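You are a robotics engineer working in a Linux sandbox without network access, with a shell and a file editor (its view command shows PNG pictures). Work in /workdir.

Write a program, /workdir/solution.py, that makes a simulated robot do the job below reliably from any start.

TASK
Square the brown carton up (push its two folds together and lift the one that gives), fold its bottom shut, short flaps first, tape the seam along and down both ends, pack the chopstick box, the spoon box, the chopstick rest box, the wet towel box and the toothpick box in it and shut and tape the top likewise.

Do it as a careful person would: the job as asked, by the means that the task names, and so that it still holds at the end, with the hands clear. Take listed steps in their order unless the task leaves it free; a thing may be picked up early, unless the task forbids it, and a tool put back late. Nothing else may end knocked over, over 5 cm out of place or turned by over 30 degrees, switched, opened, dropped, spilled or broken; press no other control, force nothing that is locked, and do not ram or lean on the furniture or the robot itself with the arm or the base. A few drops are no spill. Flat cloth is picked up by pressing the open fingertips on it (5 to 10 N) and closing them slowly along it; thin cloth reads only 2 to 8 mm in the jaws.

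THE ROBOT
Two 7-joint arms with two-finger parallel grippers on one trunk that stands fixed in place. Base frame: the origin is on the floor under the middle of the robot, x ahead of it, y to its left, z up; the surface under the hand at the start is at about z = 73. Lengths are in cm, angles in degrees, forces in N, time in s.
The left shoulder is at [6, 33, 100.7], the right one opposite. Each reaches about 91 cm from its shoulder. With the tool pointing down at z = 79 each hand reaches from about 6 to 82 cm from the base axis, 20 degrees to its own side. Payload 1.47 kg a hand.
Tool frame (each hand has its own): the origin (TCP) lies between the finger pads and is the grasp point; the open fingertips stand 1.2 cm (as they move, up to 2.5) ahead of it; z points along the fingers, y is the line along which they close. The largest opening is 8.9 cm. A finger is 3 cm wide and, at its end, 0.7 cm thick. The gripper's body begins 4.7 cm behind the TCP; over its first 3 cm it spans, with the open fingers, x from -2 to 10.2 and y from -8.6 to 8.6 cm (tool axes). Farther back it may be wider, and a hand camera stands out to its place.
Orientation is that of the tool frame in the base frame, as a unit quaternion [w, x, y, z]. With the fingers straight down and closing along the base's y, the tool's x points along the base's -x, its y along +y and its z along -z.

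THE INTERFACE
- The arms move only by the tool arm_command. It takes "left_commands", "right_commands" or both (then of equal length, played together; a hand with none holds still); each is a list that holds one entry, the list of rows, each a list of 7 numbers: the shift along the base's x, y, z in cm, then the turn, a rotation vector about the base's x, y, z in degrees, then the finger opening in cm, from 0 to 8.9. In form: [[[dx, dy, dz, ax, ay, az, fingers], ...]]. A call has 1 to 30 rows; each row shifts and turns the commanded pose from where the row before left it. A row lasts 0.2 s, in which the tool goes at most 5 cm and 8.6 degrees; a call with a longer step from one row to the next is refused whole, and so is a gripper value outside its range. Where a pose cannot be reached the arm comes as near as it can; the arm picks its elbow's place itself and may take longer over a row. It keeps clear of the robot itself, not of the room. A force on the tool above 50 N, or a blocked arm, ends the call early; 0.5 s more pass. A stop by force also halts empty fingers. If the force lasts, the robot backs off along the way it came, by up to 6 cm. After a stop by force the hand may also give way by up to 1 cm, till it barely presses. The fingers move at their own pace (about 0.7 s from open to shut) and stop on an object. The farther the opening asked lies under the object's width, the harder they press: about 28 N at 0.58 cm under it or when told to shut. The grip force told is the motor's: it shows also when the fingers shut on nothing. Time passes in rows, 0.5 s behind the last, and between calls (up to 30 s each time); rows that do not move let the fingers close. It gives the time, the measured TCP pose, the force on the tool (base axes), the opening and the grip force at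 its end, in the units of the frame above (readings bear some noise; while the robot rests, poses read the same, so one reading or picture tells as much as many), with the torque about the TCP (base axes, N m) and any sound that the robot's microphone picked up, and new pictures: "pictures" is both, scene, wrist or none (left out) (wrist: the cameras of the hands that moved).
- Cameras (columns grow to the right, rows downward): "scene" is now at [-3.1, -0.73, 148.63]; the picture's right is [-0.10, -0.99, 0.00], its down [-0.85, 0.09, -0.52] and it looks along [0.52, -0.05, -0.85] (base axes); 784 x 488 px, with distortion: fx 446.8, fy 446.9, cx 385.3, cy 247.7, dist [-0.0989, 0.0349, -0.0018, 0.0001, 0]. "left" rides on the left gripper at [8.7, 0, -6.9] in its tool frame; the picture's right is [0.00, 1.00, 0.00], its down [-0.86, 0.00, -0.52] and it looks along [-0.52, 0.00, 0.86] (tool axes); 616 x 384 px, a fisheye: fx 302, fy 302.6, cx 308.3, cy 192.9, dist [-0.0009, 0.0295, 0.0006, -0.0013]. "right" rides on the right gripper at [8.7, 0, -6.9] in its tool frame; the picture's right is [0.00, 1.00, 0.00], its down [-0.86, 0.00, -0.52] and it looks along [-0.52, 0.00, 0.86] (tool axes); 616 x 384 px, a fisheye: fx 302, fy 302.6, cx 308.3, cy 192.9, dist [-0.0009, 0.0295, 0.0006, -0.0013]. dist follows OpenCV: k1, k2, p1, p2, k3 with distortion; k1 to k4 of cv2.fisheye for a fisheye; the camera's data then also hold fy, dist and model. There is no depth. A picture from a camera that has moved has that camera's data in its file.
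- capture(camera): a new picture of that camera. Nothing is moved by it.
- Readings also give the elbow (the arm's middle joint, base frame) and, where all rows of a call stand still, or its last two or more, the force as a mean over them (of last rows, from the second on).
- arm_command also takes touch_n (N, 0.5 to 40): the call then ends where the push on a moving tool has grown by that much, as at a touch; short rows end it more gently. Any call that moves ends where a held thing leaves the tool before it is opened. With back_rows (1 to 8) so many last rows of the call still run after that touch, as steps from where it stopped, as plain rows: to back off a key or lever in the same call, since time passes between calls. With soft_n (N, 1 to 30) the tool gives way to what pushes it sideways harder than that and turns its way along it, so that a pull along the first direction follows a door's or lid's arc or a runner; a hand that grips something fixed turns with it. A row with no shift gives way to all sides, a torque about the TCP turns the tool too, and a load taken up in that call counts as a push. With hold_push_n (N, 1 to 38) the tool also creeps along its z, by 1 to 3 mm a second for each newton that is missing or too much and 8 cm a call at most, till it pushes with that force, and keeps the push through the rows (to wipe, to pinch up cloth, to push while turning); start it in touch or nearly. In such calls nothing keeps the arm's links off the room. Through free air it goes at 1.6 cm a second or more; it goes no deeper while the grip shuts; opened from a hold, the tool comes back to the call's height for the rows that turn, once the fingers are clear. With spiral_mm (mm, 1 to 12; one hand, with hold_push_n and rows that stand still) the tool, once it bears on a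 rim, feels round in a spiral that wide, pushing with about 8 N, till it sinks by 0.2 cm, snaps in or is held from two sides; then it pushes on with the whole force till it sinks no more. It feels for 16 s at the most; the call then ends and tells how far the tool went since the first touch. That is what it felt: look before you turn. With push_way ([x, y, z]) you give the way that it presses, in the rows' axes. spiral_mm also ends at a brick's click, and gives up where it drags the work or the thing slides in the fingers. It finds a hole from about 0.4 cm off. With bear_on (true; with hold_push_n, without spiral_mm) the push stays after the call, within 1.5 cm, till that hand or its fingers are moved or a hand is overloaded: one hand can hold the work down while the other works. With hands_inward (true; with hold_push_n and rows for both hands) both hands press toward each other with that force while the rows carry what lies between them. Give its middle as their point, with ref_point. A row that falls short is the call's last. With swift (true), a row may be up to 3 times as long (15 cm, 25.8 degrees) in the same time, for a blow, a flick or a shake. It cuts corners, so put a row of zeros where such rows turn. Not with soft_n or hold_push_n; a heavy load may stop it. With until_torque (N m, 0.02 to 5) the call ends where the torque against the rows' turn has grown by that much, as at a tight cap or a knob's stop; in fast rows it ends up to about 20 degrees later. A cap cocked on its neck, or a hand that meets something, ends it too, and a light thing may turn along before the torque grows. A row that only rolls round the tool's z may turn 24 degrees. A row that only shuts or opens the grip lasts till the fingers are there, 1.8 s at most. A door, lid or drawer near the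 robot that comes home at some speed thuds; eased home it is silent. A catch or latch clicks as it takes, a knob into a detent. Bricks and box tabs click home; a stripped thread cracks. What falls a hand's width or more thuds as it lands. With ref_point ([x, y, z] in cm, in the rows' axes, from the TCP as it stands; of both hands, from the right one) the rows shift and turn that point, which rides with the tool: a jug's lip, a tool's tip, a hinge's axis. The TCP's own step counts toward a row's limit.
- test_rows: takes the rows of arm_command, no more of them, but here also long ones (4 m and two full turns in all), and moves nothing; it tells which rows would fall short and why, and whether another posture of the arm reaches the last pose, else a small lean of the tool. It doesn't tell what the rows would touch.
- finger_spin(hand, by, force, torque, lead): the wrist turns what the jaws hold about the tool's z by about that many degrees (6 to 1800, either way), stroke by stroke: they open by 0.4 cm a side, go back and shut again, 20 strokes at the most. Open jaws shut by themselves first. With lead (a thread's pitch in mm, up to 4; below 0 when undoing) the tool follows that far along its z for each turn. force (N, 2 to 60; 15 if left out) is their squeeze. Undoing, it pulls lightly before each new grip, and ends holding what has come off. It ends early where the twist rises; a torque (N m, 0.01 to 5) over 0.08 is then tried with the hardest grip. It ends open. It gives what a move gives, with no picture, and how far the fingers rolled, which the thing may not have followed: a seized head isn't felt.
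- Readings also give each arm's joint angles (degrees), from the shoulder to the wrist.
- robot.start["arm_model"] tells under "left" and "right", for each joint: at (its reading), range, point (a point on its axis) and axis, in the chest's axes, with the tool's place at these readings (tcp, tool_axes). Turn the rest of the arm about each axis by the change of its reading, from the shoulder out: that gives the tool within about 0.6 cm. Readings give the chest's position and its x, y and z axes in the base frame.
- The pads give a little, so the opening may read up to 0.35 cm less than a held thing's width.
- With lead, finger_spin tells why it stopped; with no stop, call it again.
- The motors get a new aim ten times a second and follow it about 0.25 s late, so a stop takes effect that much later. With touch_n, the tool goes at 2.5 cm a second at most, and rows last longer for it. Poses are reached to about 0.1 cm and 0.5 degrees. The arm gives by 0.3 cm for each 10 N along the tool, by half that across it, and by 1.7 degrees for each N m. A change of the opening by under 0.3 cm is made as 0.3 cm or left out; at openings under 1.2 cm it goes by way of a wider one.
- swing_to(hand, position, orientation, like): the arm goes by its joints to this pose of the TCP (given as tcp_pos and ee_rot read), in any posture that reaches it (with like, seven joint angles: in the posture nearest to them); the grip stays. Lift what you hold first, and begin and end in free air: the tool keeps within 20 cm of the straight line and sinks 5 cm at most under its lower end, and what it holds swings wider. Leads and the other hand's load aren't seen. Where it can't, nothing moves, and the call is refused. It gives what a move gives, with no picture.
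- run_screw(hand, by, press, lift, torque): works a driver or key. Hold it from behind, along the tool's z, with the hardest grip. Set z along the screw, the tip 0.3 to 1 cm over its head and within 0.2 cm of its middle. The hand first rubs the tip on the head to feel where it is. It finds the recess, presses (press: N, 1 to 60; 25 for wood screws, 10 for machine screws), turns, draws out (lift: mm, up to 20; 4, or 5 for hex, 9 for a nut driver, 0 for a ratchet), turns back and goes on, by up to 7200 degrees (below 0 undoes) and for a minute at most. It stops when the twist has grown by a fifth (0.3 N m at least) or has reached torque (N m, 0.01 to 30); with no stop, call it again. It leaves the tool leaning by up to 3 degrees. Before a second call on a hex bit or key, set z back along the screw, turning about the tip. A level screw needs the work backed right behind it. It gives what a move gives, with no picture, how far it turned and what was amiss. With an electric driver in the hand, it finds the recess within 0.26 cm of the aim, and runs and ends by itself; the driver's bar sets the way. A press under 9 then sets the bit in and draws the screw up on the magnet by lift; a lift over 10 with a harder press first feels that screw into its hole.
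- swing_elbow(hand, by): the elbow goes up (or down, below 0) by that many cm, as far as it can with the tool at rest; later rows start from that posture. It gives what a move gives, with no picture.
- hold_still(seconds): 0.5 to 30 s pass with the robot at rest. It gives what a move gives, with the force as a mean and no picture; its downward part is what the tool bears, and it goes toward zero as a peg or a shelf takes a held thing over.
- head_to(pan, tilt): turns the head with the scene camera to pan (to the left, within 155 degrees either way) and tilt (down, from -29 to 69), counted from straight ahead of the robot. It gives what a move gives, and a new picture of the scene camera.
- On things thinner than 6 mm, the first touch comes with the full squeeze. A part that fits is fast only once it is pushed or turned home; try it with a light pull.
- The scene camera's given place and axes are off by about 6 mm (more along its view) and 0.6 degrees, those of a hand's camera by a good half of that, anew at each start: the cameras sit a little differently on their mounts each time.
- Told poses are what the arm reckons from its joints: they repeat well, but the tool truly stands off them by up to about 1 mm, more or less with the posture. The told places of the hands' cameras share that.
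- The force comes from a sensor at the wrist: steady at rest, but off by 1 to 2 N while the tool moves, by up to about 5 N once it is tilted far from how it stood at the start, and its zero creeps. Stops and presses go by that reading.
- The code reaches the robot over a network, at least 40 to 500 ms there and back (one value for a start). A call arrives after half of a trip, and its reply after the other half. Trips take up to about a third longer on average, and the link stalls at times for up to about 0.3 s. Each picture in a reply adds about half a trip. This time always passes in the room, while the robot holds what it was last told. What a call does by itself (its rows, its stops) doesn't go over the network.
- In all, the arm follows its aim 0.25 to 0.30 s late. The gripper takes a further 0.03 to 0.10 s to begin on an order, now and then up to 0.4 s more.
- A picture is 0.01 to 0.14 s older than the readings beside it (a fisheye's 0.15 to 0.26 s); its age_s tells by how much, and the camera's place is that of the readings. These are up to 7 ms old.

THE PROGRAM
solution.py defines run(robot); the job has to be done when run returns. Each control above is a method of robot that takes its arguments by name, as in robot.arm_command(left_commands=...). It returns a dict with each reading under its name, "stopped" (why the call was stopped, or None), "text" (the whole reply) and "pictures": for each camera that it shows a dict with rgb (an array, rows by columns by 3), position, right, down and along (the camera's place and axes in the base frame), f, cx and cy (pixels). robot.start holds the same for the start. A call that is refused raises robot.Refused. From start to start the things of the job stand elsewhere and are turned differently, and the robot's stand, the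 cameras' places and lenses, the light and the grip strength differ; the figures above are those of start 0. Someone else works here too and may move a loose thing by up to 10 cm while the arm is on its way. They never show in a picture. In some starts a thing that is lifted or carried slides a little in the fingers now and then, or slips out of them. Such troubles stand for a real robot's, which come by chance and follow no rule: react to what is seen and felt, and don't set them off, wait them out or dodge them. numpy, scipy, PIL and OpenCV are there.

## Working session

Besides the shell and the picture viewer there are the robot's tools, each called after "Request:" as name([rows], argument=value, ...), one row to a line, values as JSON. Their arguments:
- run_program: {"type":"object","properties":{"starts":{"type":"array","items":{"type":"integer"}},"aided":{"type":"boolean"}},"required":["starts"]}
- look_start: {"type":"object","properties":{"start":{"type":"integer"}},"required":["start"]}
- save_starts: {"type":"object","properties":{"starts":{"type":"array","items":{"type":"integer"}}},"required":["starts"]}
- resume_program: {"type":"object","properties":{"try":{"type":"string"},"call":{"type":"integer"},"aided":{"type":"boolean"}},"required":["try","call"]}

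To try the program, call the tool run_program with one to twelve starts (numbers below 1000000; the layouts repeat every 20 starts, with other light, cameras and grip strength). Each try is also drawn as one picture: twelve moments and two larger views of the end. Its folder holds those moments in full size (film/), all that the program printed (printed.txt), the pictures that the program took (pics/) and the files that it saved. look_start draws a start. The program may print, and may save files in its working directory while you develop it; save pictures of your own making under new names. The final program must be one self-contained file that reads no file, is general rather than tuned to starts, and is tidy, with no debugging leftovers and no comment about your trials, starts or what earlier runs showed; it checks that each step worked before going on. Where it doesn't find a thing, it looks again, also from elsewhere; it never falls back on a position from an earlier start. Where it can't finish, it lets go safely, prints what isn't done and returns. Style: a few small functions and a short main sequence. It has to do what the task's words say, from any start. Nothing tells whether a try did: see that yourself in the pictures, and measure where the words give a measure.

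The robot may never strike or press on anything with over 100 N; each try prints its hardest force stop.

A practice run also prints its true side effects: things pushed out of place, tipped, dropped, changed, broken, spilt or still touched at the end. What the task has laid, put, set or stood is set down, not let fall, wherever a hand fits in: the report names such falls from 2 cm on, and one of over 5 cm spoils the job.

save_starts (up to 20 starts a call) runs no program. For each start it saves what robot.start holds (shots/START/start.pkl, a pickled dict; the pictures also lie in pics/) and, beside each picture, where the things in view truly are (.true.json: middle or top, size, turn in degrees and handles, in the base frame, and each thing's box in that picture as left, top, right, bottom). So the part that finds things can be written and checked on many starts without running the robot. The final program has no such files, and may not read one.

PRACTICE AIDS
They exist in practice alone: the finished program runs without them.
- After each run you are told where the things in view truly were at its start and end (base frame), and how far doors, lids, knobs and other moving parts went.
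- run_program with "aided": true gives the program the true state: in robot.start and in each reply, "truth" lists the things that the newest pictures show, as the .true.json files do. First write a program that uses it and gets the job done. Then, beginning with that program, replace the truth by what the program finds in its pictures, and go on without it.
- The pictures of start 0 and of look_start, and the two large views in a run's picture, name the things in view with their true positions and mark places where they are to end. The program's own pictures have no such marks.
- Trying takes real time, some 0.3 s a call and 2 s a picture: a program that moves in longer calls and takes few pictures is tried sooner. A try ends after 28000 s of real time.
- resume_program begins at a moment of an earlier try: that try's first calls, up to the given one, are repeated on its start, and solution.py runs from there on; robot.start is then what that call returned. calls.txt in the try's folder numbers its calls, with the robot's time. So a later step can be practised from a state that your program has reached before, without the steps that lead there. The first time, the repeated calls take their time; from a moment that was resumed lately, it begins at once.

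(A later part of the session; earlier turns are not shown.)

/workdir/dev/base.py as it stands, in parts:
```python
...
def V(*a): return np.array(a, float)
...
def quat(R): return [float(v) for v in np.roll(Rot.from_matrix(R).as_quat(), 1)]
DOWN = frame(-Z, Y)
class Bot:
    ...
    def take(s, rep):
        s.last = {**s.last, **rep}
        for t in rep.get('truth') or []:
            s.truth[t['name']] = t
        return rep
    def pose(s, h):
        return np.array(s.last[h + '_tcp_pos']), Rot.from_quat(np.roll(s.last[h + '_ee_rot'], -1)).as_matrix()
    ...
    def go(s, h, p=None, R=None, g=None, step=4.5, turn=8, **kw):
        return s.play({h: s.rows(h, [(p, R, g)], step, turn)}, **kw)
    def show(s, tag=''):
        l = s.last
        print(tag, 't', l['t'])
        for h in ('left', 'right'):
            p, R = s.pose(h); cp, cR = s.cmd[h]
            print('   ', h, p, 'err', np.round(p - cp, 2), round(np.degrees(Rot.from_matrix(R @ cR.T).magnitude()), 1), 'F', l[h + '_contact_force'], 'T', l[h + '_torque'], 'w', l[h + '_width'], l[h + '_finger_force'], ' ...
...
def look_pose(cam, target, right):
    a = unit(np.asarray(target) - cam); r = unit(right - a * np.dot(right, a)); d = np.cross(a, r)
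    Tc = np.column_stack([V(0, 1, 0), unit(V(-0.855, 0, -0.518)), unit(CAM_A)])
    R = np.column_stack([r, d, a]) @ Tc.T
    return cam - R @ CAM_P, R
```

Request:
run_program(starts=[0], aided=true)

```text
start 0: the program ran to its end; ended at 22 s after 10 calls; force stops 0; side effects: none; picture: runs/002_start0/film.png
truly, at the start (base frame, cm): brown carton middle [43.6, 10.6, 74.0], turned -90.0 degrees; chopstick box middle [47.3, -44.5, 75.3], turned 166.0 degrees; brown carton inside top [39.1, 10.6, 82.6], turned -90.0 degrees; spoon box middle [32.3, 33.6, 75.6], turned -88.0 degrees; chopstick rest box middle [40.3, 33.1, 75.3], turned -93.0 degrees; wet towel box middle [48.4, 36.8, 75.6], turned 74.0 degrees; toothpick box middle [59.9, 30.8, 75.4], turned -14.0 degrees; brown carton back bottom flap middle [34.2, -6.4, 75.0], turned to 0.0 degrees (shut 90.0, open 0.0); brown carton back wall middle [43.5, -6.4, 75.0], turned to 178.0 degrees (shut 90.0, open 0.0); teal prep board middle [44.1, 1.1, 73.4], turned -90.0 degrees; brown carton back top flap middle [52.9, -6.4, 75.0], turned to 0.0 degrees (shut 90.0, open 0.0); brown carton left wall middle [43.6, 14.1, 74.7], turned to 2.0 degrees (shut 90.0, open 0.0); brown carton left bottom flap middle [34.6, 14.1, 74.7], turned to 0.0 degrees (shut 90.0, open 0.0); brown carton front bottom flap middle [34.2, 10.6, 74.0], turned to 0.0 degrees (shut 90.0, open 0.0); brown carton left top flap middle [52.6, 14.1, 74.7], turned to 0.0 degrees (shut 90.0, open 0.0); red tape gun middle [43.9, -28.4, 76.7], turned 0.0 degrees
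truly, at the end (base frame, cm): chopstick box middle [47.3, -44.5, 75.3], turned 166.0 degrees; brown carton inside top [39.1, 10.6, 82.6], turned -90.0 degrees; spoon box middle [32.3, 33.6, 75.6], turned -88.0 degrees; chopstick rest box middle [40.3, 33.1, 75.3], turned -93.0 degrees; wet towel box middle [48.4, 36.8, 75.6], turned 74.0 degrees; toothpick box middle [59.9, 30.8, 75.4], turned -14.0 degrees; red tape gun middle [43.9, -28.4, 76.7], turned 0.0 degrees; brown carton left wall middle [43.6, 14.1, 74.7], turned to 2.0 degrees (shut 90.0, open 0.0); brown carton left bottom flap middle [34.6, 14.1, 74.7], turned to 0.0 degrees (shut 90.0, open 0.0); brown carton left top flap middle [52.6, 14.1, 74.7], turned to 0.0 degrees (shut 90.0, open 0.0); brown carton right bottom flap middle [34.5, -9.9, 74.3], turned to -0.0 degrees (shut 90.0, open 0.0); brown carton front bottom flap middle [34.2, 10.6, 74.0], turned to 0.0 degrees (shut 90.0, open 0.0); brown carton right wall middle [43.5, -10.0, 74.3], turned to 2.0 degrees (shut 90.0, open 0.0); brown carton back bottom flap middle [34.2, -6.4, 75.0], turned to 0.0 degrees (shut 90.0, open 0.0); brown carton front top flap middle [52.9, 10.6, 74.0], turned to 0.0 degrees (shut 90.0, open 0.0); brown carton back wall middle [43.5, -6.4, 75.0], turned to 178.0 degrees (shut 90.0, open 0.0)
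truly, parts that move: brown carton back bottom flap turns from 90 (shut) to 0 (open) degrees: 0 at the start, 0 to 0 on the way, 0 at the end; brown carton back wall turns from 90 (shut) to 0 (open) degrees: 178 at the start, 178 to 178 on the way, 178 at the end; brown carton back top flap turns from 90 (shut) to 0 (open) degrees: 0 at the start, 0 to 0 on the way, 0 at the end; brown carton left wall turns from 90 (shut) to 0 (open) degrees: 2 at the start, 2 to 2 on the way, 2 at the end; brown carton left bottom flap turns from 90 (shut) to 0 (open) degrees: 0 at the start, 0 to 0 on the way, 0 at the end; brown carton front bottom flap turns from 90 (shut) to 0 (open) degrees: 0 at the start, 0 to 0 on the way, 0 at the end; brown carton left top flap turns from 90 (shut) to 0 (open) degrees: 0 at the start, 0 to 0 on the way, 0 at the end; brown carton right wall turns from 90 (shut) to 0 (open) degrees: 2 at the start, 2 to 2 on the way, 2 at the end
[350.0, 0.0]
chest position: [0.01, -0.0, 100.7]
chest axes: [[1.0, 0.0, -0.0001], [0.0, 1.0, 0.0], [0.0001, 0.0, 1.0]]
head pan, tilt: [-5.8, 58.5]
 t 4.0
    left [ 39.76  32.72 106.27] err [ 0.02 -0.01  0.  ] 0.0 F [0.0, 0.0, 0.0] T [0.01, 0.0, 0.0] w 8.89 0.1 q [61.4, -42.2, -42.4, 125.7, -26.9, 88.4, -151.7]
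    right [ 58.05 -28.49  87.91] err [ 0.05 -0.09 -0.09] 0.1 F [-0.1, -0.2, -0.1] T [0.02, -0.02, 0.0] w 8.89 0.1 q [6.5, 15.5, -1.7, 112.4, 0.6, 52.2, -175.5]
 t 5.9
    left [ 39.76  32.7  106.27] err [ 0.02 -0.03  0.  ] 0.0 F [0.3, -0.1, 0.1] T [0.01, 0.04, 0.0] w 8.89 0.1 q [61.4, -42.2, -42.4, 125.7, -26.9, 88.4, -151.8]
    right [ 42.03 -28.44  85.99] err [ 0.03 -0.04 -0.01] 0.2 F [0.1, 0.1, 0.1] T [-0.02, 0.02, 0.0] w 8.89 0.0 q [7.5, -10.8, -0.3, 147.9, -0.1, 42.8, -172.8]
 t 10.0
    left [61.09 10.03 97.11] err [ 0.02  0.03 -0.04] 0.4 F [-0.1, -0.7, 0.1] T [0.11, -0.01, 0.05] w 8.89 0.1 q [74.2, 11.1, -50.9, 120.3, -15.5, 22.9, -140.8]
    right [ 44.07 -28.46  94.98] err [ 0.07 -0.06 -0.02] 0.0 F [0.1, 0.0, 0.1] T [0.01, 0.01, -0.01] w 8.89 0.1 q [7.7, -15.4, -0.8, 135.8, -0.3, 59.5, -173.0]
 t 11.7
    left [67.2  17.99 93.75] err [ 0.1  -0.01  0.03] 0.2 F [-0.3, -1.5, -0.2] T [0.17, -0.06, 0.13] w 8.89 0.2 q [52.0, 18.7, -38.3, 119.4, 2.3, 10.4, -163.3]
    right [ 44.06 -28.46  94.98] err [ 0.06 -0.06 -0.02] 0.0 F [0.1, 0.0, -0.1] T [0.01, 0.01, -0.01] w 8.89 0.2 q [7.7, -15.4, -0.8, 135.8, -0.3, 59.5, -173.0]
 t 14.3
    left [67.16  0.15 93.72] err [ 0.06  0.15 -0.  ] 0.2 F [-0.4, -1.1, -0.1] T [0.14, -0.05, 0.09] w 8.89 0.0 q [63.3, 32.6, -37.5, 99.4, -3.6, 22.6, -141.3]
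    right [ 44.06 -28.47  94.99] err [ 0.06 -0.07 -0.01] 0.0 F [0.1, -0.1, 0.1] T [0.02, 0.0, 0.0] w 8.89 0.1 q [7.7, -15.4, -0.9, 135.8, -0.3, 59.6, -173.0]
t: 21.5
left_tcp_pos: [40.11, 34.95, 105.02]
left_ee_rot: [0.001, 0.001, 1.0, 0.001]
left_contact_force: [0.0, 0.0, -0.1]
left_torque: [0.01, 0.01, -0.01]
left_width: 8.89
left_finger_force: 0.1
left_joint angles: [51.9, -38.6, -40.5, 127.6, -24.1, 84.2, -159.3]
left_elbow: [-0.7, 47.01, 126.08]
right_tcp_pos: [35.05, -35.06, 104.95]
right_ee_rot: [0.0, 0.0, 1.0, 0.0]
right_contact_force: [-0.2, 0.0, 0.0]
right_torque: [0.01, -0.02, 0.0]
right_width: 8.89
right_finger_force: 0.0
right_joint angles: [13.5, -38.3, -12.7, 135.8, -7.9, 81.9, -175.4]
right_elbow: [-7.48, -37.41, 126.91]
chest position: [0.0, -0.0, 100.7]
chest axes: [[1.0, 0.0, 0.0], [0.0, 1.0, 0.0], [0.0, 0.0, 1.0]]
head pan, tilt: [-0.1, 39.9]
```

```bash
cd /workdir; ls -R runs/002_start0 | head -70; cat runs/002_start0/calls.txt; head -c 3000 runs/002_start0/printed.txt
```

```text
runs/002_start0:
calls.txt
film
film.png
pics
printed.txt
solution.py

runs/002_start0/film:
00_0s.png
01_2s.png
02_2s.png
03_8s.png
04_8s.png
05_10s.png
06_10s.png
07_18s.png
08_18s.png
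09_21s.png
10_21s.png
11_22s.png

runs/002_start0/pics:
000_left.json
000_left.png
000_right.json
000_right.png
000_scene.json
000_scene.png
001_right.json
001_right.png
001_scene.json
001_scene.png
002_right.json
002_right.png
003_right.json
003_right.png
006_left.json
006_left.png
006_scene.json
006_scene.png
007_left.json
007_left.png
008_left.json
008_left.png
012_scene.json
012_scene.png
1 2.2 s arm_command
2 4.0 s arm_command
3 5.9 s arm_command
4 7.5 s arm_command
5 10.0 s arm_command
6 11.7 s arm_command
7 14.3 s arm_command
8 18.2 s arm_command
9 20.0 s arm_command
10 21.5 s head_to
dict_keys(['stopped', 'text', 't', 'left_tcp_pos', 'left_ee_rot', 'left_contact_force', 'left_torque', 'left_width', 'left_finger_force', 'left_joint angles', 'left_elbow', 'right_tcp_pos', 'right_ee_rot', 'right_contact_force', 'right_torque', 'right_width', 'right_finger_force', 'right_joint angles', 'right_elbow', 'chest position', 'chest axes', 'head pan, tilt', 'truth', 'pictures', 'arm_model'])
[{'name': 'brown carton', 'centre': [43.6, 10.6, 74.0], 'size': [24.0, 10.1, 0.4], 'yaw': -90.0, 'tilt': 0, 'foot_top_z': [73.8, 74.1]}, {'name': 'chopstick box', 'centre': [47.3, -44.5, 75.3], 'size': [22.5, 4.2, 3.0], 'yaw': 166.0, 'tilt': 0, 'foot_top_z': [73.8, 76.8]}, {'name': 'brown carton inside', 'top': [39.1, 10.6, 82.6], 'size': [22.8, 15.8], 'yaw': -90.0}, {'name': 'spoon box', 'centre': [32.3, 33.6, 75.6], 'size': [14.0, 5.0, 3.6], 'yaw': -88.0, 'tilt': 0, 'foot_top_z': [73.8, 77.4]}, {'name': 'chopstick rest box', 'centre': [40.3, 33.1, 75.3], 'size': [11.0, 4.5, 3.0], 'yaw': -93.0, 'tilt': 0, 'foot_top_z': [73.8, 76.8]}, {'name': 'wet towel box', 'centre': [48.4, 36.8, 75.6], 'size': [12.5, 5.0, 3.6], 'yaw': 74.0, 'tilt': 0, 'foot_top_z': [73.8, 77.4]}, {'name': 'toothpick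 box', 'centre': [59.9, 30.8, 75.4], 'size': [7.5, 4.2, 3.2], 'yaw': -14.0, 'tilt': 0, 'foot_top_z': [73.8, 77.0]}, {'name': 'brown carton back bottom flap', 'centre': [34.2, -6.4, 75.0], 'handles': [[30.7, -10.3, 75.0]], 'moves': 'turns', 'axis': [0.0, -1.0, 0.0], 'pivot': [38.5, -6.4, 75.0], 'now': 0.0, 'shut_open': [90.0, 0.0]}, {'name': 'brown carton back wall', 'centre': [43.5, -6.4, 75.0], 'moves': 'turns', 'axis': [-1.0, 0.0, 0.0], 'pivot': [43.5, -18.4, 74.8], 'now': 178.0, 'shut_open': [90.0, 0.0]}, {'name': 'teal prep board', 'centre': [44.1, 1.1, 73.4], 'size': [92.0, 35.0, 0.8], 'yaw': -90.0, 'tilt': 0, 'foot_top_z': [73.0, 73.8]}, {'name': 'brown carton back top flap', 'centre': [52.9, -6.4, 75.0], 'handles': [[56.4, -6.4, 75.0]], 'moves': 'turns', 'axis': [0.0, 1.0, 0.0], 'pivot': [48.6, -6.4, 75.0], 'now': 0.0, 'shut_open': [90.0, 0.0]}, {'name': 'brown carton left wall', 'centre': [43.6, 14.1, 74.7], 'moves': 'turns', 'axis': [-1.0, 0.0, 0.0], 'pivot': [43.6, 5.6, 74.8], 'now': 2.0, 'shut_open': [90.0, 0.0]}, {'name': 'brown carton left bottom flap', 'centre': [34.6, 14.1, 74.7], 'handles': [[31.1, 11.4, 74.8]], 'moves': 'turns', 'axis': [0.0, -1.0, 0.03], 'pivot': [38.9, 14.1, 74.7], 'now': 0.0, 'shut_open': [90.0, 0.0]}, {'name': 'brown carton front bottom flap', 'centre': [34.2, 10.6, 74.0], 'handles': [[30.7, 14.5, 74.0]], 'moves': 'turns', 'axis': [0.0, 1.0, 0.0], 'pivot': [38.5, 10.6, 74.0], 'now': 0.0, 'shut_open': [90.0, 0.0]}, {'name': 'brown carton left top flap', 'centre': [52.6, 14.1, 74.7], 'handles': [[56.0, 14.1, 74.7]], 'moves': 'turns', 'axis': [0.0, 1.0, -0.03], 'pivot': [48.2, 14.1, 74.7], 'now': 0.0, 'shut_open': [90.0, 0.0]}, {'name': 'red tape gun', 'centre': [43.9, -28.4, 76.7], 'size': [30.7, 12.5, 5.8], 'yaw': 0.0, 'tilt': 0, 'f
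```

View /workdir/runs/002_start0/film.png

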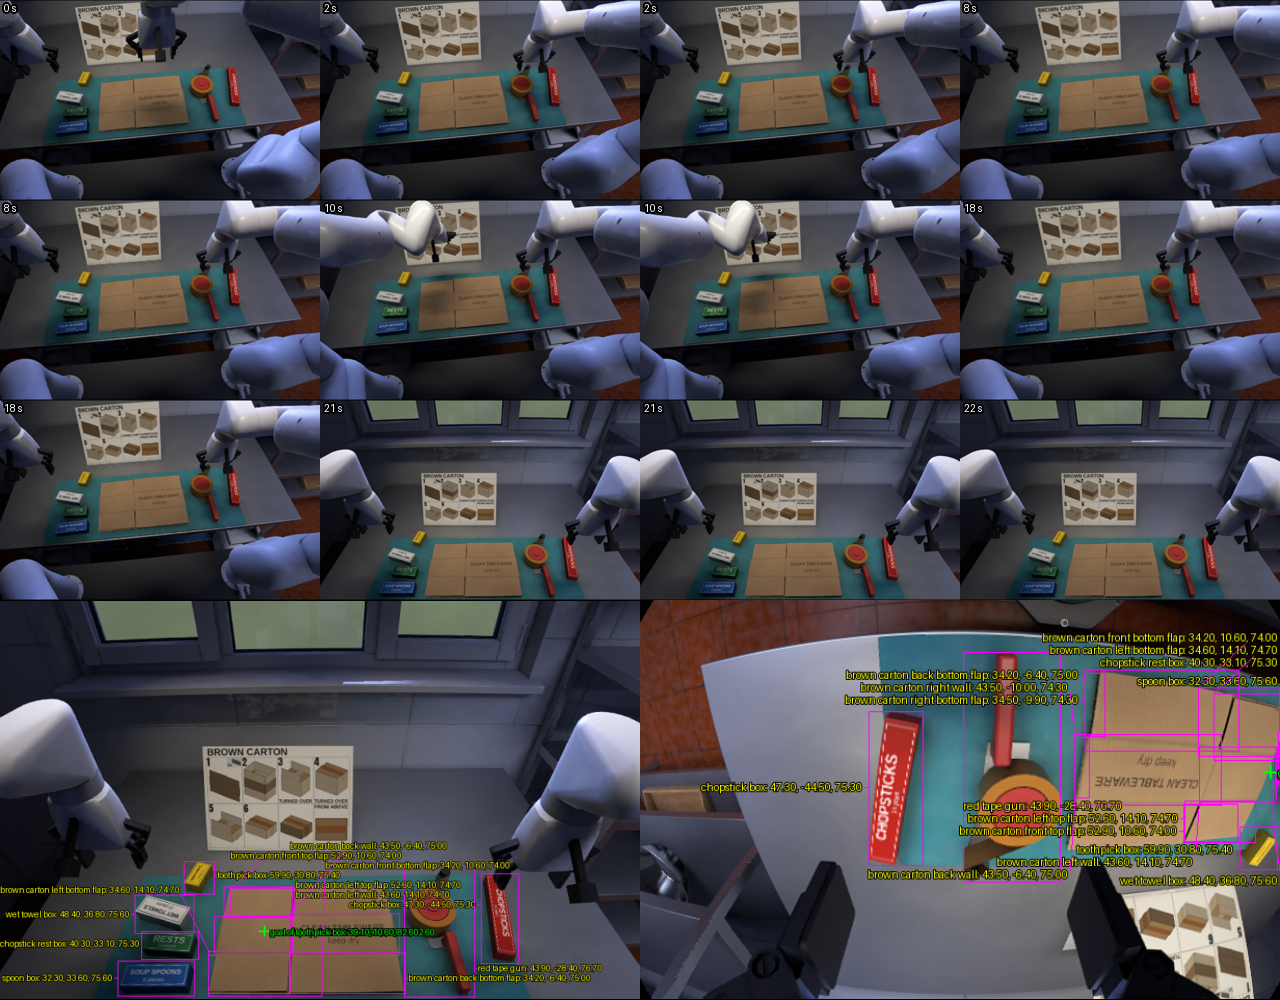

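```bash
cd /workdir; cat > dev/mont.py <<'EOF'
import sys
from PIL import Image, ImageDraw
def mont(out, files, cols=2, scale=1.0):
    ims=[Image.open(f).convert('RGB') for f in files]
    ims=[im.resize((int(im.width*scale),int(im.height*scale)),Image.LANCZOS) for im in ims]
    w=max(i.width for i in ims); h=max(i.height for i in ims)
    W=Image.new('RGB',(w*cols,h*((len(ims)+cols-1)//cols)))
    for j,im in enumerate(ims):
        ImageDraw.Draw(im).text((3,3),files[j].split('/')[-1],fill=(255,255,0))
        W.paste(im,((j%cols)*w,(j//cols)*h))
    W.save(out)
if __name__=='__main__':
    mont(sys.argv[1], sys.argv[4:], int(sys.argv[2]), float(sys.argv[3]))
EOF
cd runs/002_start0/pics; python3 ../../../dev/mont.py /workdir/v/a.png 2 1.4 001_right.png 002_right.png 003_right.png 006_left.png;  python3 ../../../dev/mont.py /workdir/v/b.png 1 2 007_left.png 008_left.png
```

```text
(no output)
```

View /workdir/v/a.png

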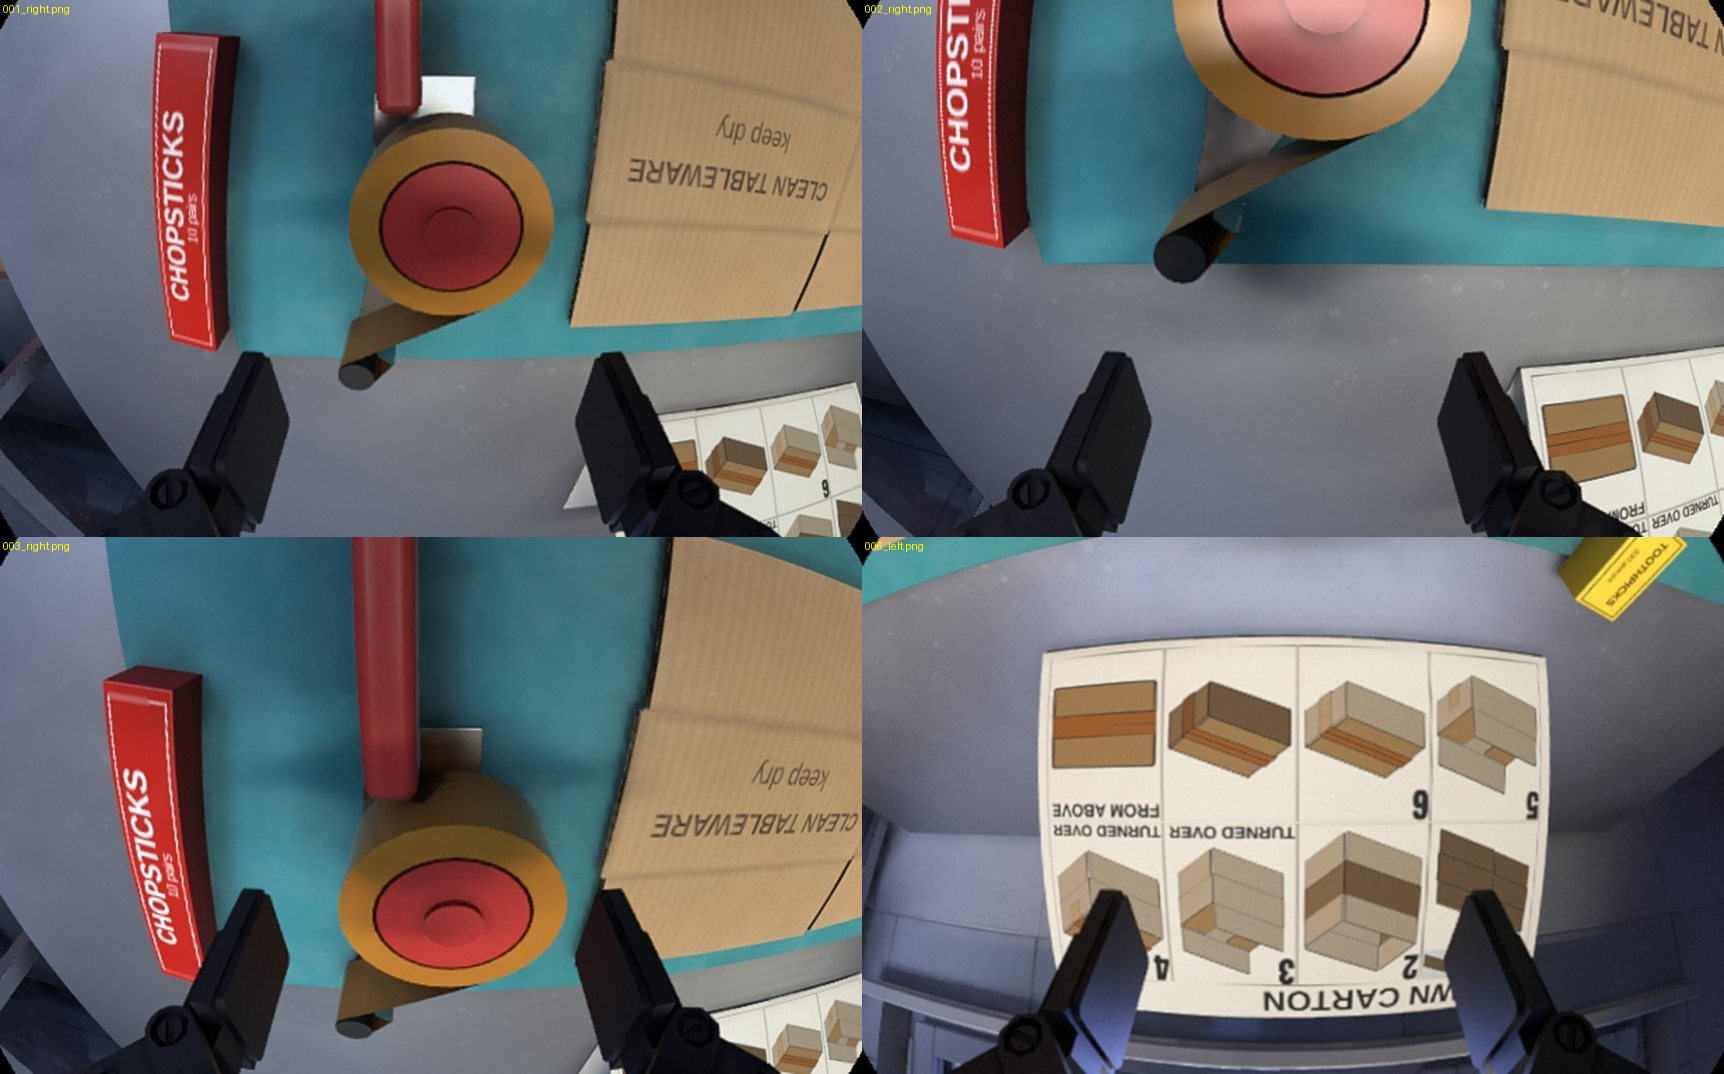

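View /workdir/v/b.png

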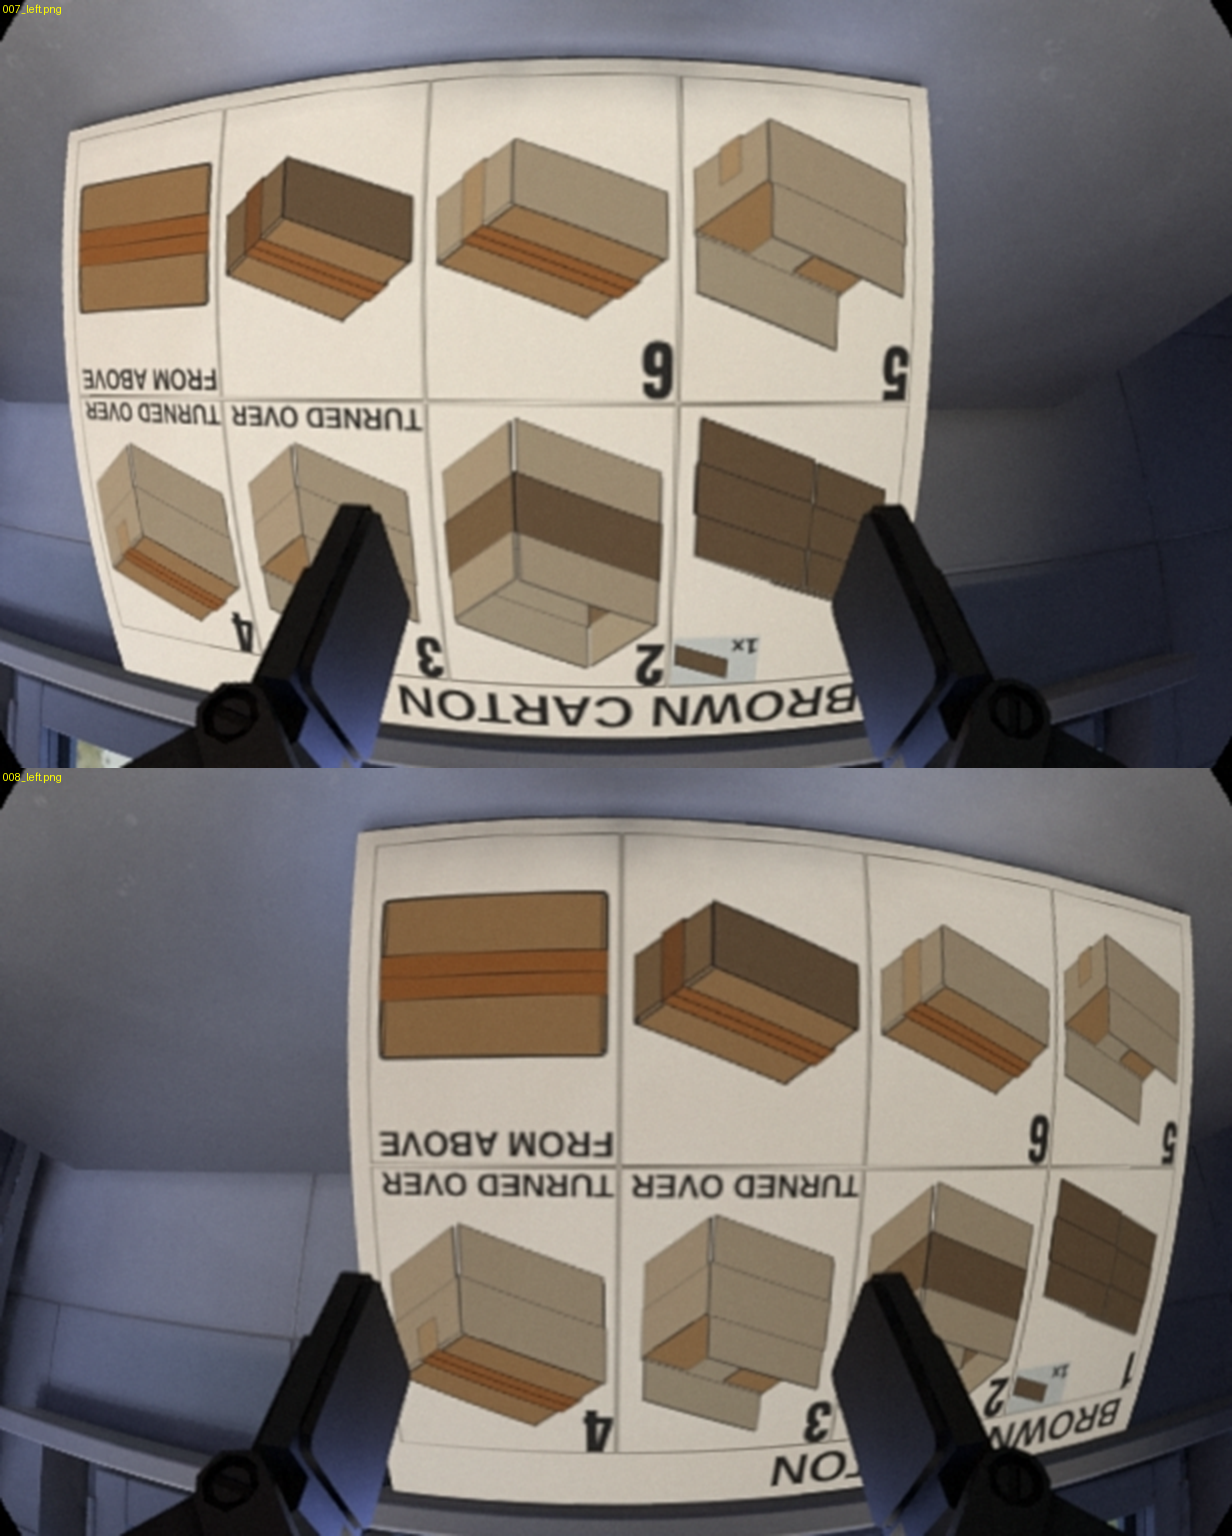

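```bash
cd /workdir; cat > dev/kin.py <<'EOF'
import numpy as np, pickle
from scipy.spatial.transform import Rotation as Rot
def rodr(a, t):
    K = np.array([[0,-a[2],a[1]],[a[2],0,-a[0]],[-a[1],a[0],0]])
    return np.eye(3) + np.sin(t)*K + (1-np.cos(t))*K@K
class Arm:
    def __init__(s, start, h):
        m = start['arm_model'][h]; o = np.array(start['chest position'])
        s.at = np.array(m['at']); s.rng = np.array(m['range'])
        s.pt = np.array(m['point']) + o; s.ax = np.array(m['axis']); s.ax /= np.linalg.norm(s.ax,axis=1)[:,None]
        s.tcp = np.array(m['tcp']) + o; s.R = np.array(m['tool_axes']).T
    def fk(s, q):
        R = np.eye(3); t = np.zeros(3); P=[]; A=[]
        for i in range(7):
            P.append(R@s.pt[i]+t); A.append(R@s.ax[i])
            Q = rodr(s.ax[i], np.radians(q[i]-s.at[i]))
            t = t + R@(s.pt[i]-Q@s.pt[i]); R = R@Q
        return R@s.tcp+t, R@s.R, np.array(P), np.array(A)
    def ik(s, p, R, q0, it=60, mar=3):
        q = np.array(q0,float)
        for _ in range(it):
            t,S,P,A = s.fk(q)
            e = np.r_[p-t, 20*Rot.from_matrix(R@S.T).as_rotvec()]
            if np.linalg.norm(e)<0.02: break
            J = np.vstack([np.cross(A,t-P).T, 20*A.T])
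            for k in range(3):
                dq = np.degrees(J.T@np.linalg.solve(J@J.T+1.0*np.eye(6), e))
                bad = ((q<=s.rng[:,0]+mar)&(dq<0))|((q>=s.rng[:,1]-mar)&(dq>0))
                if not bad.any(): break
                J[:,bad]=0
            dq *= min(1, 15/ max(1e-9,np.abs(dq).max()))
            q = np.clip(q+dq, s.rng[:,0]+mar, s.rng[:,1]-mar)
        return q, np.linalg.norm(e)
if __name__=='__main__':
    st = pickle.load(open('/workdir/shots/0/start.pkl','rb'))
    np.set_printoptions(precision=2,suppress=True)
    for h in ('left','right'):
        a = Arm(st,h); p,R,P,A=a.fk(np.zeros(7)); print(p,R,P,A,sep='\n')
    a=Arm(st,'right'); print(a.fk([6.5, 15.5, -1.7, 112.4, 0.6, 52.2, -175.5])[:2])
    for i in range(20):
        st = pickle.load(open(f'/workdir/shots/{i}/start.pkl','rb'))
        print(i, st['left_tcp_pos'], st['left_joint angles'], st['right_tcp_pos'], st['right_joint angles'], st['pictures']['scene']['position'], st['pictures']['scene']['f'], st['pictures']['left']['f'], st['head pan, tilt'], st['chest position'])
EOF
python3 dev/kin.py
```

```text
[ -4.1   32.99 188.93]
[[-1. -0. -0.]
 [ 0. -1. -0.]
 [-0. -0.  1.]]
[[  6.    33.   100.7 ]
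 [  6.    33.   100.7 ]
 [  6.    33.   130.  ]
 [ 11.25  33.01 130.  ]
 [  3.5   33.   164.25]
 [  3.5   33.   164.25]
 [ -4.1   33.   173.95]]
[[ 0.  0. -1.]
 [ 0.  1.  0.]
 [ 0.  0. -1.]
 [ 0.  1.  0.]
 [ 0.  0. -1.]
 [ 0.  1.  0.]
 [ 0.  0. -1.]]
[ -4.11 -33.   188.93]
[[-1. -0. -0.]
 [ 0. -1. -0.]
 [-0. -0.  1.]]
[[  6.   -33.   100.7 ]
 [  6.   -33.   100.7 ]
 [  6.   -33.   130.  ]
 [ 11.25 -33.   130.  ]
 [  3.5  -33.   164.26]
 [  3.5  -33.   164.26]
 [ -4.1  -33.   173.95]]
[[ 0.  0.  1.]
 [ 0.  1.  0.]
 [-0.  0.  1.]
 [-0.  1.  0.]
 [ 0. -0.  1.]
 [-0.  1.  0.]
 [-0. -0.  1.]]
(array([ 58.04, -28.52,  87.92]), array([[-1.,  0., -0.],
       [ 0.,  1.,  0.],
       [ 0.,  0., -1.]]))
0 [39.74, 32.73, 106.27] [61.4, -42.2, -42.4, 125.7, -26.9, 88.4, -151.8] [38.84, -4.91, 108.5] [36.2, -9.0, 3.9, 107.3, 0.6, 81.7, -140.0] [ -3.1   -0.73 148.63] 446.8 302.0 [-5.8, 58.5] [0.0, -0.0, 100.7]
1 [28.59, 66.07, 106.43] [-35.4, -16.1, -17.4, 116.7, -4.9, 78.8, 128.8] [47.6, -13.08, 103.81] [22.5, -3.4, 3.0, 109.0, 0.2, 74.5, -154.7] [ -1.97  -0.47 150.  ] 342.5 302.0 [-3.2, 48.3] [0.01, -0.01, 100.7]
2 [38.97, 24.97, 108.54] [59.8, -34.0, -33.0, 122.3, -17.8, 87.3, -147.7] [45.96, -5.48, 104.52] [29.5, 1.0, 5.1, 102.9, -0.1, 76.1, -145.4] [ -3.09  -1.49 148.76] 347.2 302.0 [-11.8, 57.5] [0.01, -0.02, 100.72]
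3 [41.03, 33.18, 107.23] [-59.4, -37.6, 42.2, 122.4, 24.3, 87.7, 155.2] [38.66, -6.11, 105.29] [36.6, -11.0, 2.6, 114.6, 0.5, 76.4, -141.1] [ -2.93  -0.84 148.82] 415.1 302.0 [-6.6, 57.0] [0.01, 0.0, 100.7]
4 [37.86, 26.61, 107.48] [74.7, -46.1, -41.4, 125.1, -28.5, 92.4, -138.0] [45.86, -6.35, 100.3] [29.9, 0.6, 3.9, 110.2, -0.1, 69.1, -146.2] [ -2.72  -0.1  149.  ] 384.5 302.0 [-0.8, 55.6] [-0.0, -0.01, 100.7]
5 [40.15, 47.98, 107.49] [-44.6, -21.5, 17.0, 119.5, 6.2, 81.4, 150.3] [55.8, -2.38, 100.13] [8.3, 24.4, 30.2, 82.6, -12.3, 76.4, -140.8] [ -2.9   -0.1  148.81] 336.1 302.0 [-0.8, 57.1] [-0.01, -0.01, 100.69]
6 [40.59, 49.62, 108.63] [-75.9, -25.5, 39.5, 115.5, 15.9, 84.8, 139.3] [49.34, 2.98, 99.34] [28.9, 17.7, 12.8, 90.4, -4.0, 72.3, -137.6] [ -2.46   1.   149.39] 408.3 302.0 [7.4, 52.7] [0.01, 0.02, 100.72]
7 [41.28, 33.76, 101.94] [-59.0, -37.5, 45.1, 130.4, 25.9, 79.2, 154.2] [49.82, -10.52, 105.0] [12.6, 2.6, 14.9, 100.4, -0.6, 77.1, -152.4] [ -2.93  -0.6  148.8 ] 420.5 302.0 [-4.8, 57.2] [-0.0, 0.0, 100.71]
8 [40.31, 50.89, 99.7] [-46.5, -17.8, 17.1, 129.3, 5.6, 67.9, 147.7] [39.12, 2.68, 108.33] [42.8, 1.6, 4.4, 95.9, -0.2, 82.4, -132.7] [ -3.26   0.83 148.49] 389.1 302.0 [6.8, 59.7] [-0.01, -0.0, 100.7]
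9 [39.81, 43.38, 107.31] [-35.6, -25.3, 14.6, 123.0, 6.3, 81.6, 156.8] [39.02, -3.23, 106.04] [36.8, -6.8, 4.9, 109.0, 0.5, 77.8, -138.4] [ -3.15  -0.04 148.55] 393.9 302.0 [-0.3, 59.2] [0.0, -0.01, 100.7]
10 [27.55, 66.69, 101.15] [-37.4, -15.5, -17.9, 124.8, -5.0, 70.1, 127.0] [45.52, -8.44, 98.96] [26.1, -1.6, 5.7, 115.1, 0.2, 66.6, -148.3] [ -3.33  -1.17 148.45] 357.8 302.0 [-9.7, 59.9] [-0.01, -0.01, 100.7]
11 [45.03, 49.09, 97.96] [-43.5, -10.1, 19.9, 125.0, 3.8, 64.5, 154.5] [49.6, 8.65, 97.66] [40.1, 26.3, 4.8, 80.3, -2.2, 73.5, -135.0] [ -3.2    0.34 148.5 ] 371.7 302.0 [2.8, 59.6] [-0.01, 0.0, 100.71]
12 [44.09, 30.08, 101.54] [-53.8, -29.8, 48.1, 126.6, 22.5, 75.5, 164.2] [46.17, -3.79, 102.54] [27.3, 3.5, 8.9, 103.2, -0.5, 73.3, -143.8] [ -2.99  -0.38 148.72] 421.9 302.0 [-3.0, 57.8] [-0.02, 0.01, 100.7]
13 [48.23, 25.47, 101.11] [77.9, -20.4, -59.8, 119.0, -18.4, 72.4, -154.4] [42.03, -19.46, 102.92] [80.6, -30.2, -48.6, 124.1, -22.7, 77.9, -138.9] [ -3.31  -1.85 148.63] 326.2 302.0 [-15.0, 58.6] [0.0, -0.01, 100.69]
14 [30.79, 40.71, 100.11] [-41.5, -46.9, 17.9, 147.5, 13.5, 78.4, 148.4] [45.96, 5.62, 100.77] [40.2, 15.5, 4.4, 90.7, -1.2, 73.8, -135.3] [ -2.5    0.8  149.32] 342.9 302.0 [5.9, 53.2] [-0.02, 0.02, 100.7]
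15 [45.86, 41.86, 98.81] [-70.2, -21.0, 51.4, 126.0, 17.6, 68.5, 152.5] [46.02, -5.03, 101.57] [29.7, 2.0, 5.4, 106.6, -0.2, 71.4, -144.9] [ -2.75  -0.1  148.98] 319.7 302.0 [-0.8, 55.9] [0.01, 0.01, 100.7]
16 [45.37, 45.28, 100.62] [-68.4, -18.1, 45.6, 123.1, 13.7, 70.4, 151.1] [50.68, -5.45, 103.39] [6.1, 10.2, 28.2, 94.8, -4.9, 76.3, -144.9] [ -3.41  -0.42 148.3 ] 355.8 302.0 [-3.5, 61.2] [0.01, -0.01, 100.7]
17 [40.32, 51.89, 107.62] [-72.7, -21.8, 35.9, 116.0, 12.7, 82.1, 139.4] [46.2, 2.76, 106.99] [34.3, 12.1, 8.5, 85.2, -1.8, 82.8, -137.2] [ -3.     0.76 148.74] 330.0 302.0 [6.1, 57.6] [-0.01, 0.0, 100.7]
18 [42.62, 31.53, 102.83] [53.9, -30.8, -41.5, 127.5, -20.4, 77.4, -158.8] [38.54, -6.98, 106.77] [37.0, -12.2, 1.5, 113.4, 0.3, 78.7, -141.7] [ -1.84   0.26 150.19] 440.5 302.0 [1.8, 47.0] [0.01, -0.0, 100.7]
19 [42.23, 18.93, 107.91] [38.4, -18.1, -14.3, 116.3, -4.5, 81.3, -154.6] [44.33, -13.39, 103.55] [54.9, -10.5, -25.5, 115.8, -4.7, 73.7, -148.9] [ -3.02  -0.63 148.7 ] 323.1 302.0 [-5.0, 58.0] [-0.02, -0.01, 100.72]
```

```bash
cd /workdir; cat >> dev/base.py <<'EOF'
def swing(b, h, p, R, like=None):
    kw = {} if like is None else {'like': [float(v) for v in like]}
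    try:
        rep = b.take(b.r.swing_to(hand=h, position=[float(v) for v in p], orientation=quat(R), **kw))
    except b.r.Refused as e:
        print('REFUSED swing', h, p, e); return None
    b.cmd[h] = (np.array(p, float), R) if not rep['stopped'] else b.pose(h)
    if rep['stopped']: print('STOP', rep['stopped'])
    return rep
def snap(b, cam):
    return b.take(b.r.capture(camera=cam))['pictures'][cam]
def truth(b, *keys):
    for n, t in b.truth.items():
        if any(k in n for k in keys):
            print('      ', n, {k: v for k, v in t.items() if k in ('centre', 'top', 'yaw', 'tilt', 'now', 'pivot', 'axis', 'handles', 'foot_top_z')})
def angles(b):
    print('      ', ' | '.join(f"{n.replace('brown carton ','')} {t['now']}" for n, t in sorted(b.truth.items()) if 'now' in t), '|', {k: b.truth['brown carton'].get(k) for k in ('centre','yaw','tilt')})
EOF
cat > dev/e2.py <<'EOF'
def run(robot):
    b = Bot(robot)
    b.go('right', V(39.5,-30.1,88), DOWN)
    b.go('right', V(39.5,-30.1,76.7), DOWN, 6, step=3); b.show()
    b.go('right', g=0); rep = b.go('right', g=0, pictures='wrist'); b.show('grip')
    b.go('right', V(39.5,-30.1,95), step=2, pictures='both'); b.take(robot.hold_still(seconds=1)); b.show('lifted'); truth(b,'gun')
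    b.go('right', V(30,-5,95), step=3, pictures='both'); truth(b,'gun')
    tip = V(30+17,-5,95)
    for cam, right in [(tip+V(0,16,0), Z), (tip+V(-4,15,6), Z), (tip+V(10,12,0), Z), (tip+V(15,5,3), Z), (tip+V(3,6,16), X)]:
        best=None
        for sg in (1,-1):
            p,R = look_pose(cam, tip, right*sg if right is not Z else np.cross(tip-cam,Z)*-sg)
            break
        print('view', cam, p)
        if swing(b,'left', p+V(0,6,6), R):
            b.go('left', p, R, pictures='wrist'); b.show()
            b.go('left', p+V(0,6,6), R)
    swing(b,'left', V(40,35,105), DOWN)
    b.go('right', V(39.5,-30.1,95), step=3)
    b.go('right', V(39.5,-30.1,77.2), step=2); b.go('right', V(39.5,-30.1,76.6), step=.3); b.show()
    b.go('right', g=6); b.go('right', V(39.5,-30.1,90), pictures='both'); truth(b,'gun')
EOF
cat dev/base.py dev/e2.py > solution.py
```

```text
(no output)
```

Request:
run_program(starts=[0], aided=true)

```text
start 0: the program ran to its end; ended at 52 s after 26 calls; force stops 0; side effects: none; picture: runs/003_start0/film.png
truly, at the start (base frame, cm): brown carton middle [43.6, 10.6, 74.0], turned -90.0 degrees; chopstick box middle [47.3, -44.5, 75.3], turned 166.0 degrees; brown carton inside top [39.1, 10.6, 82.6], turned -90.0 degrees; spoon box middle [32.3, 33.6, 75.6], turned -88.0 degrees; chopstick rest box middle [40.3, 33.1, 75.3], turned -93.0 degrees; wet towel box middle [48.4, 36.8, 75.6], turned 74.0 degrees; toothpick box middle [59.9, 30.8, 75.4], turned -14.0 degrees; brown carton back bottom flap middle [34.2, -6.4, 75.0], turned to 0.0 degrees (shut 90.0, open 0.0); brown carton back wall middle [43.5, -6.4, 75.0], turned to 178.0 degrees (shut 90.0, open 0.0); teal prep board middle [44.1, 1.1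, 73.4], turned -90.0 degrees; brown carton back top flap middle [52.9, -6.4, 75.0], turned to 0.0 degrees (shut 90.0, open 0.0); brown carton left wall middle [43.6, 14.1, 74.7], turned to 2.0 degrees (shut 90.0, open 0.0); brown carton left bottom flap middle [34.6, 14.1, 74.7], turned to 0.0 degrees (shut 90.0, open 0.0); brown carton front bottom flap middle [34.2, 10.6, 74.0], turned to 0.0 degrees (shut 90.0, open 0.0); brown carton left top flap middle [52.6, 14.1, 74.7], turned to 0.0 degrees (shut 90.0, open 0.0); red tape gun middle [43.9, -28.4, 76.7], turned 0.0 degrees
truly, at the end (base frame, cm): chopstick box middle [47.3, -44.5, 75.3], turned 166.0 degrees; brown carton inside top [39.1, 10.6, 82.6], turned -90.0 degrees; spoon box middle [32.3, 33.6, 75.6], turned -88.0 degrees; chopstick rest box middle [40.3, 33.1, 75.3], turned -93.0 degrees; wet towel box middle [48.4, 36.8, 75.6], turned 74.0 degrees; toothpick box middle [59.9, 30.8, 75.4], turned -14.0 degrees; red tape gun middle [43.9, -28.3, 76.7], turned 0.0 degrees; brown carton right wall middle [43.5, -10.0, 74.3], turned to 2.0 degrees (shut 90.0, open 0.0); brown carton right bottom flap middle [34.5, -9.9, 74.3], turned to -0.0 degrees (shut 90.0, open 0.0); brown carton back wall middle [43.5, -6.4, 75.0], turned to 178.0 degrees (shut 90.0, open 0.0); brown carton back bottom flap middle [34.2, -6.4, 75.0], turned to 0.0 degrees (shut 90.0, open 0.0); brown carton right top flap middle [52.5, -9.9, 74.3], turned to -0.0 degrees (shut 90.0, open 0.0); brown carton back top flap middle [52.9, -6.4, 75.0], turned to 0.0 degrees (shut 90.0, open 0.0); teal prep board middle [44.1, 1.1, 73.4], turned -90.0 degrees; brown carton left wall middle [43.6, 14.1, 74.7], turned to 2.0 degrees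 (shut 90.0, open 0.0); brown carton left bottom flap middle [34.6, 14.1, 74.7], turned to 0.0 degrees (shut 90.0, open 0.0)
truly, parts that move: brown carton back bottom flap turns from 90 (shut) to 0 (open) degrees: 0 at the start, 0 to 0 on the way, 0 at the end; brown carton back wall turns from 90 (shut) to 0 (open) degrees: 178 at the start, 178 to 178 on the way, 178 at the end; brown carton back top flap turns from 90 (shut) to 0 (open) degrees: 0 at the start, 0 to 0 on the way, 0 at the end; brown carton left wall turns from 90 (shut) to 0 (open) degrees: 2 at the start, 2 to 2 on the way, 2 at the end; brown carton left bottom flap turns from 90 (shut) to 0 (open) degrees: 0 at the start, 0 to 0 on the way, 0 at the end; brown carton front bottom flap turns from 90 (shut) to 0 (open) degrees: 0 at the start, 0 to 0 on the way, 0 at the end; brown carton left top flap turns from 90 (shut) to 0 (open) degrees: 0 at the start, 0 to 0 on the way, 0 at the end; brown carton right wall turns from 90 (shut) to 0 (open) degrees: 2 at the start, 2 to 2 on the way, 2 at the end
T [-0.08, 0.28, -0.01] w 2.2 27.9 q [22.9, -26.5, -16.5, 144.0, -8.1, 61.7, -168.1]
       red tape gun {'centre': [43.8, -28.4, 95.0], 'yaw': 0.0, 'tilt': 0, 'foot_top_z': [92.1, 98.0], 'handles': [[34.5, -30.1, 95.0]]}
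       red tape gun {'centre': [34.3, -3.3, 95.0], 'yaw': 0.0, 'tilt': 0, 'foot_top_z': [92.1, 98.0], 'handles': [[24.9, -5.0, 95.0]]}
view [47. 11. 95.] [47.          0.59051116 98.86555844]
 t 21.1
    left [46.99  0.62 98.82] err [-0.01  0.03 -0.05] 0.3 F [0.0, -0.6, 0.4] T [0.12, 0.02, -0.02] w 8.89 0.0 q [23.0, -0.1, -2.2, 128.8, 75.1, 56.1, 61.9]
    right [29.91 -5.06 95.06] err [-0.09 -0.06  0.06] 0.1 F [0.1, -0.2, -3.8] T [-0.06, 0.29, 0.0] w 2.2 28.0 q [39.4, -18.9, 9.3, 138.6, 3.6, 60.0, -133.6]
view [ 43.  10. 101.] [ 45.86084893  -0.72818349 100.85295428]
 t 25.4
    left [ 45.84  -0.66 100.79] err [-0.02  0.07 -0.06] 0.3 F [-0.4, -0.6, 0.4] T [0.1, -0.04, 0.05] w 8.89 0.1 q [4.7, -8.8, 27.8, 129.2, 48.8, 39.0, 104.6]
    right [29.96 -5.07 94.99] err [-0.04 -0.07 -0.01] 0.1 F [-0.2, -0.3, -3.8] T [-0.06, 0.25, 0.0] w 2.2 28.1 q [39.3, -18.8, 9.3, 138.6, 3.5, 59.9, -133.6]
view [57.  7. 95.] [50.33600764 -0.99679084 98.86555844]
 t 29.9
    left [50.36 -1.01 98.9 ] err [ 0.02 -0.01  0.03] 0.3 F [0.2, -0.1, 0.3] T [0.04, 0.0, -0.05] w 8.89 0.0 q [0.0, 32.7, 22.8, 85.4, 42.4, 88.4, 61.2]
    right [29.95 -5.07 95.  ] err [-0.05 -0.07  0.  ] 0.1 F [0.0, -0.4, -3.9] T [-0.03, 0.27, -0.01] w 2.2 27.7 q [39.3, -18.8, 9.3, 138.7, 3.5, 59.9, -133.6]
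view [62.  0. 98.] [51.6141831  -3.46193897 99.85735992]
REFUSED swing left [ 51.6141831    2.53806103 105.85735992] it found no way there; nothing moved
view [ 50.   1. 111.] [ 48.20002111  -6.21939293 102.75740079]
 t 34.9
    left [ 48.22  -6.26 102.77] err [ 0.02 -0.04  0.01] 0.1 F [0.2, -0.1, 0.3] T [0.0, 0.01, -0.02] w 8.89 0.0 q [53.0, 37.9, -17.2, 53.2, 7.2, 103.8, 124.5]
    right [29.95 -5.06 95.  ] err [-0.05 -0.06  0.  ] 0.1 F [0.1, -0.3, -3.5] T [-0.04, 0.3, 0.0] w 2.2 28.0 q [39.4, -18.8, 9.3, 138.6, 3.5, 59.9, -133.6]
 t 47.4
    left [ 40.03  35.01 104.96] err [ 0.03  0.01 -0.04] 0.2 F [0.1, -0.3, 0.2] T [0.05, 0.01, 0.0] w 8.89 0.0 q [-72.4, -47.7, 47.1, 126.7, 32.7, 90.0, 143.5]
    right [ 39.53 -30.1   76.77] err [ 0.03 -0.    0.17] 1.0 F [-0.8, -0.8, 0.6] T [0.05, -0.25, 0.02] w 2.2 27.5 q [28.0, 0.2, -23.0, 157.2, 1.0, 21.7, -176.0]
       red tape gun {'centre': [43.9, -28.3, 76.7], 'yaw': 0.0, 'tilt': 0, 'foot_top_z': [73.8, 79.6], 'handles': [[34.5, -30.1, 76.7]]}
```

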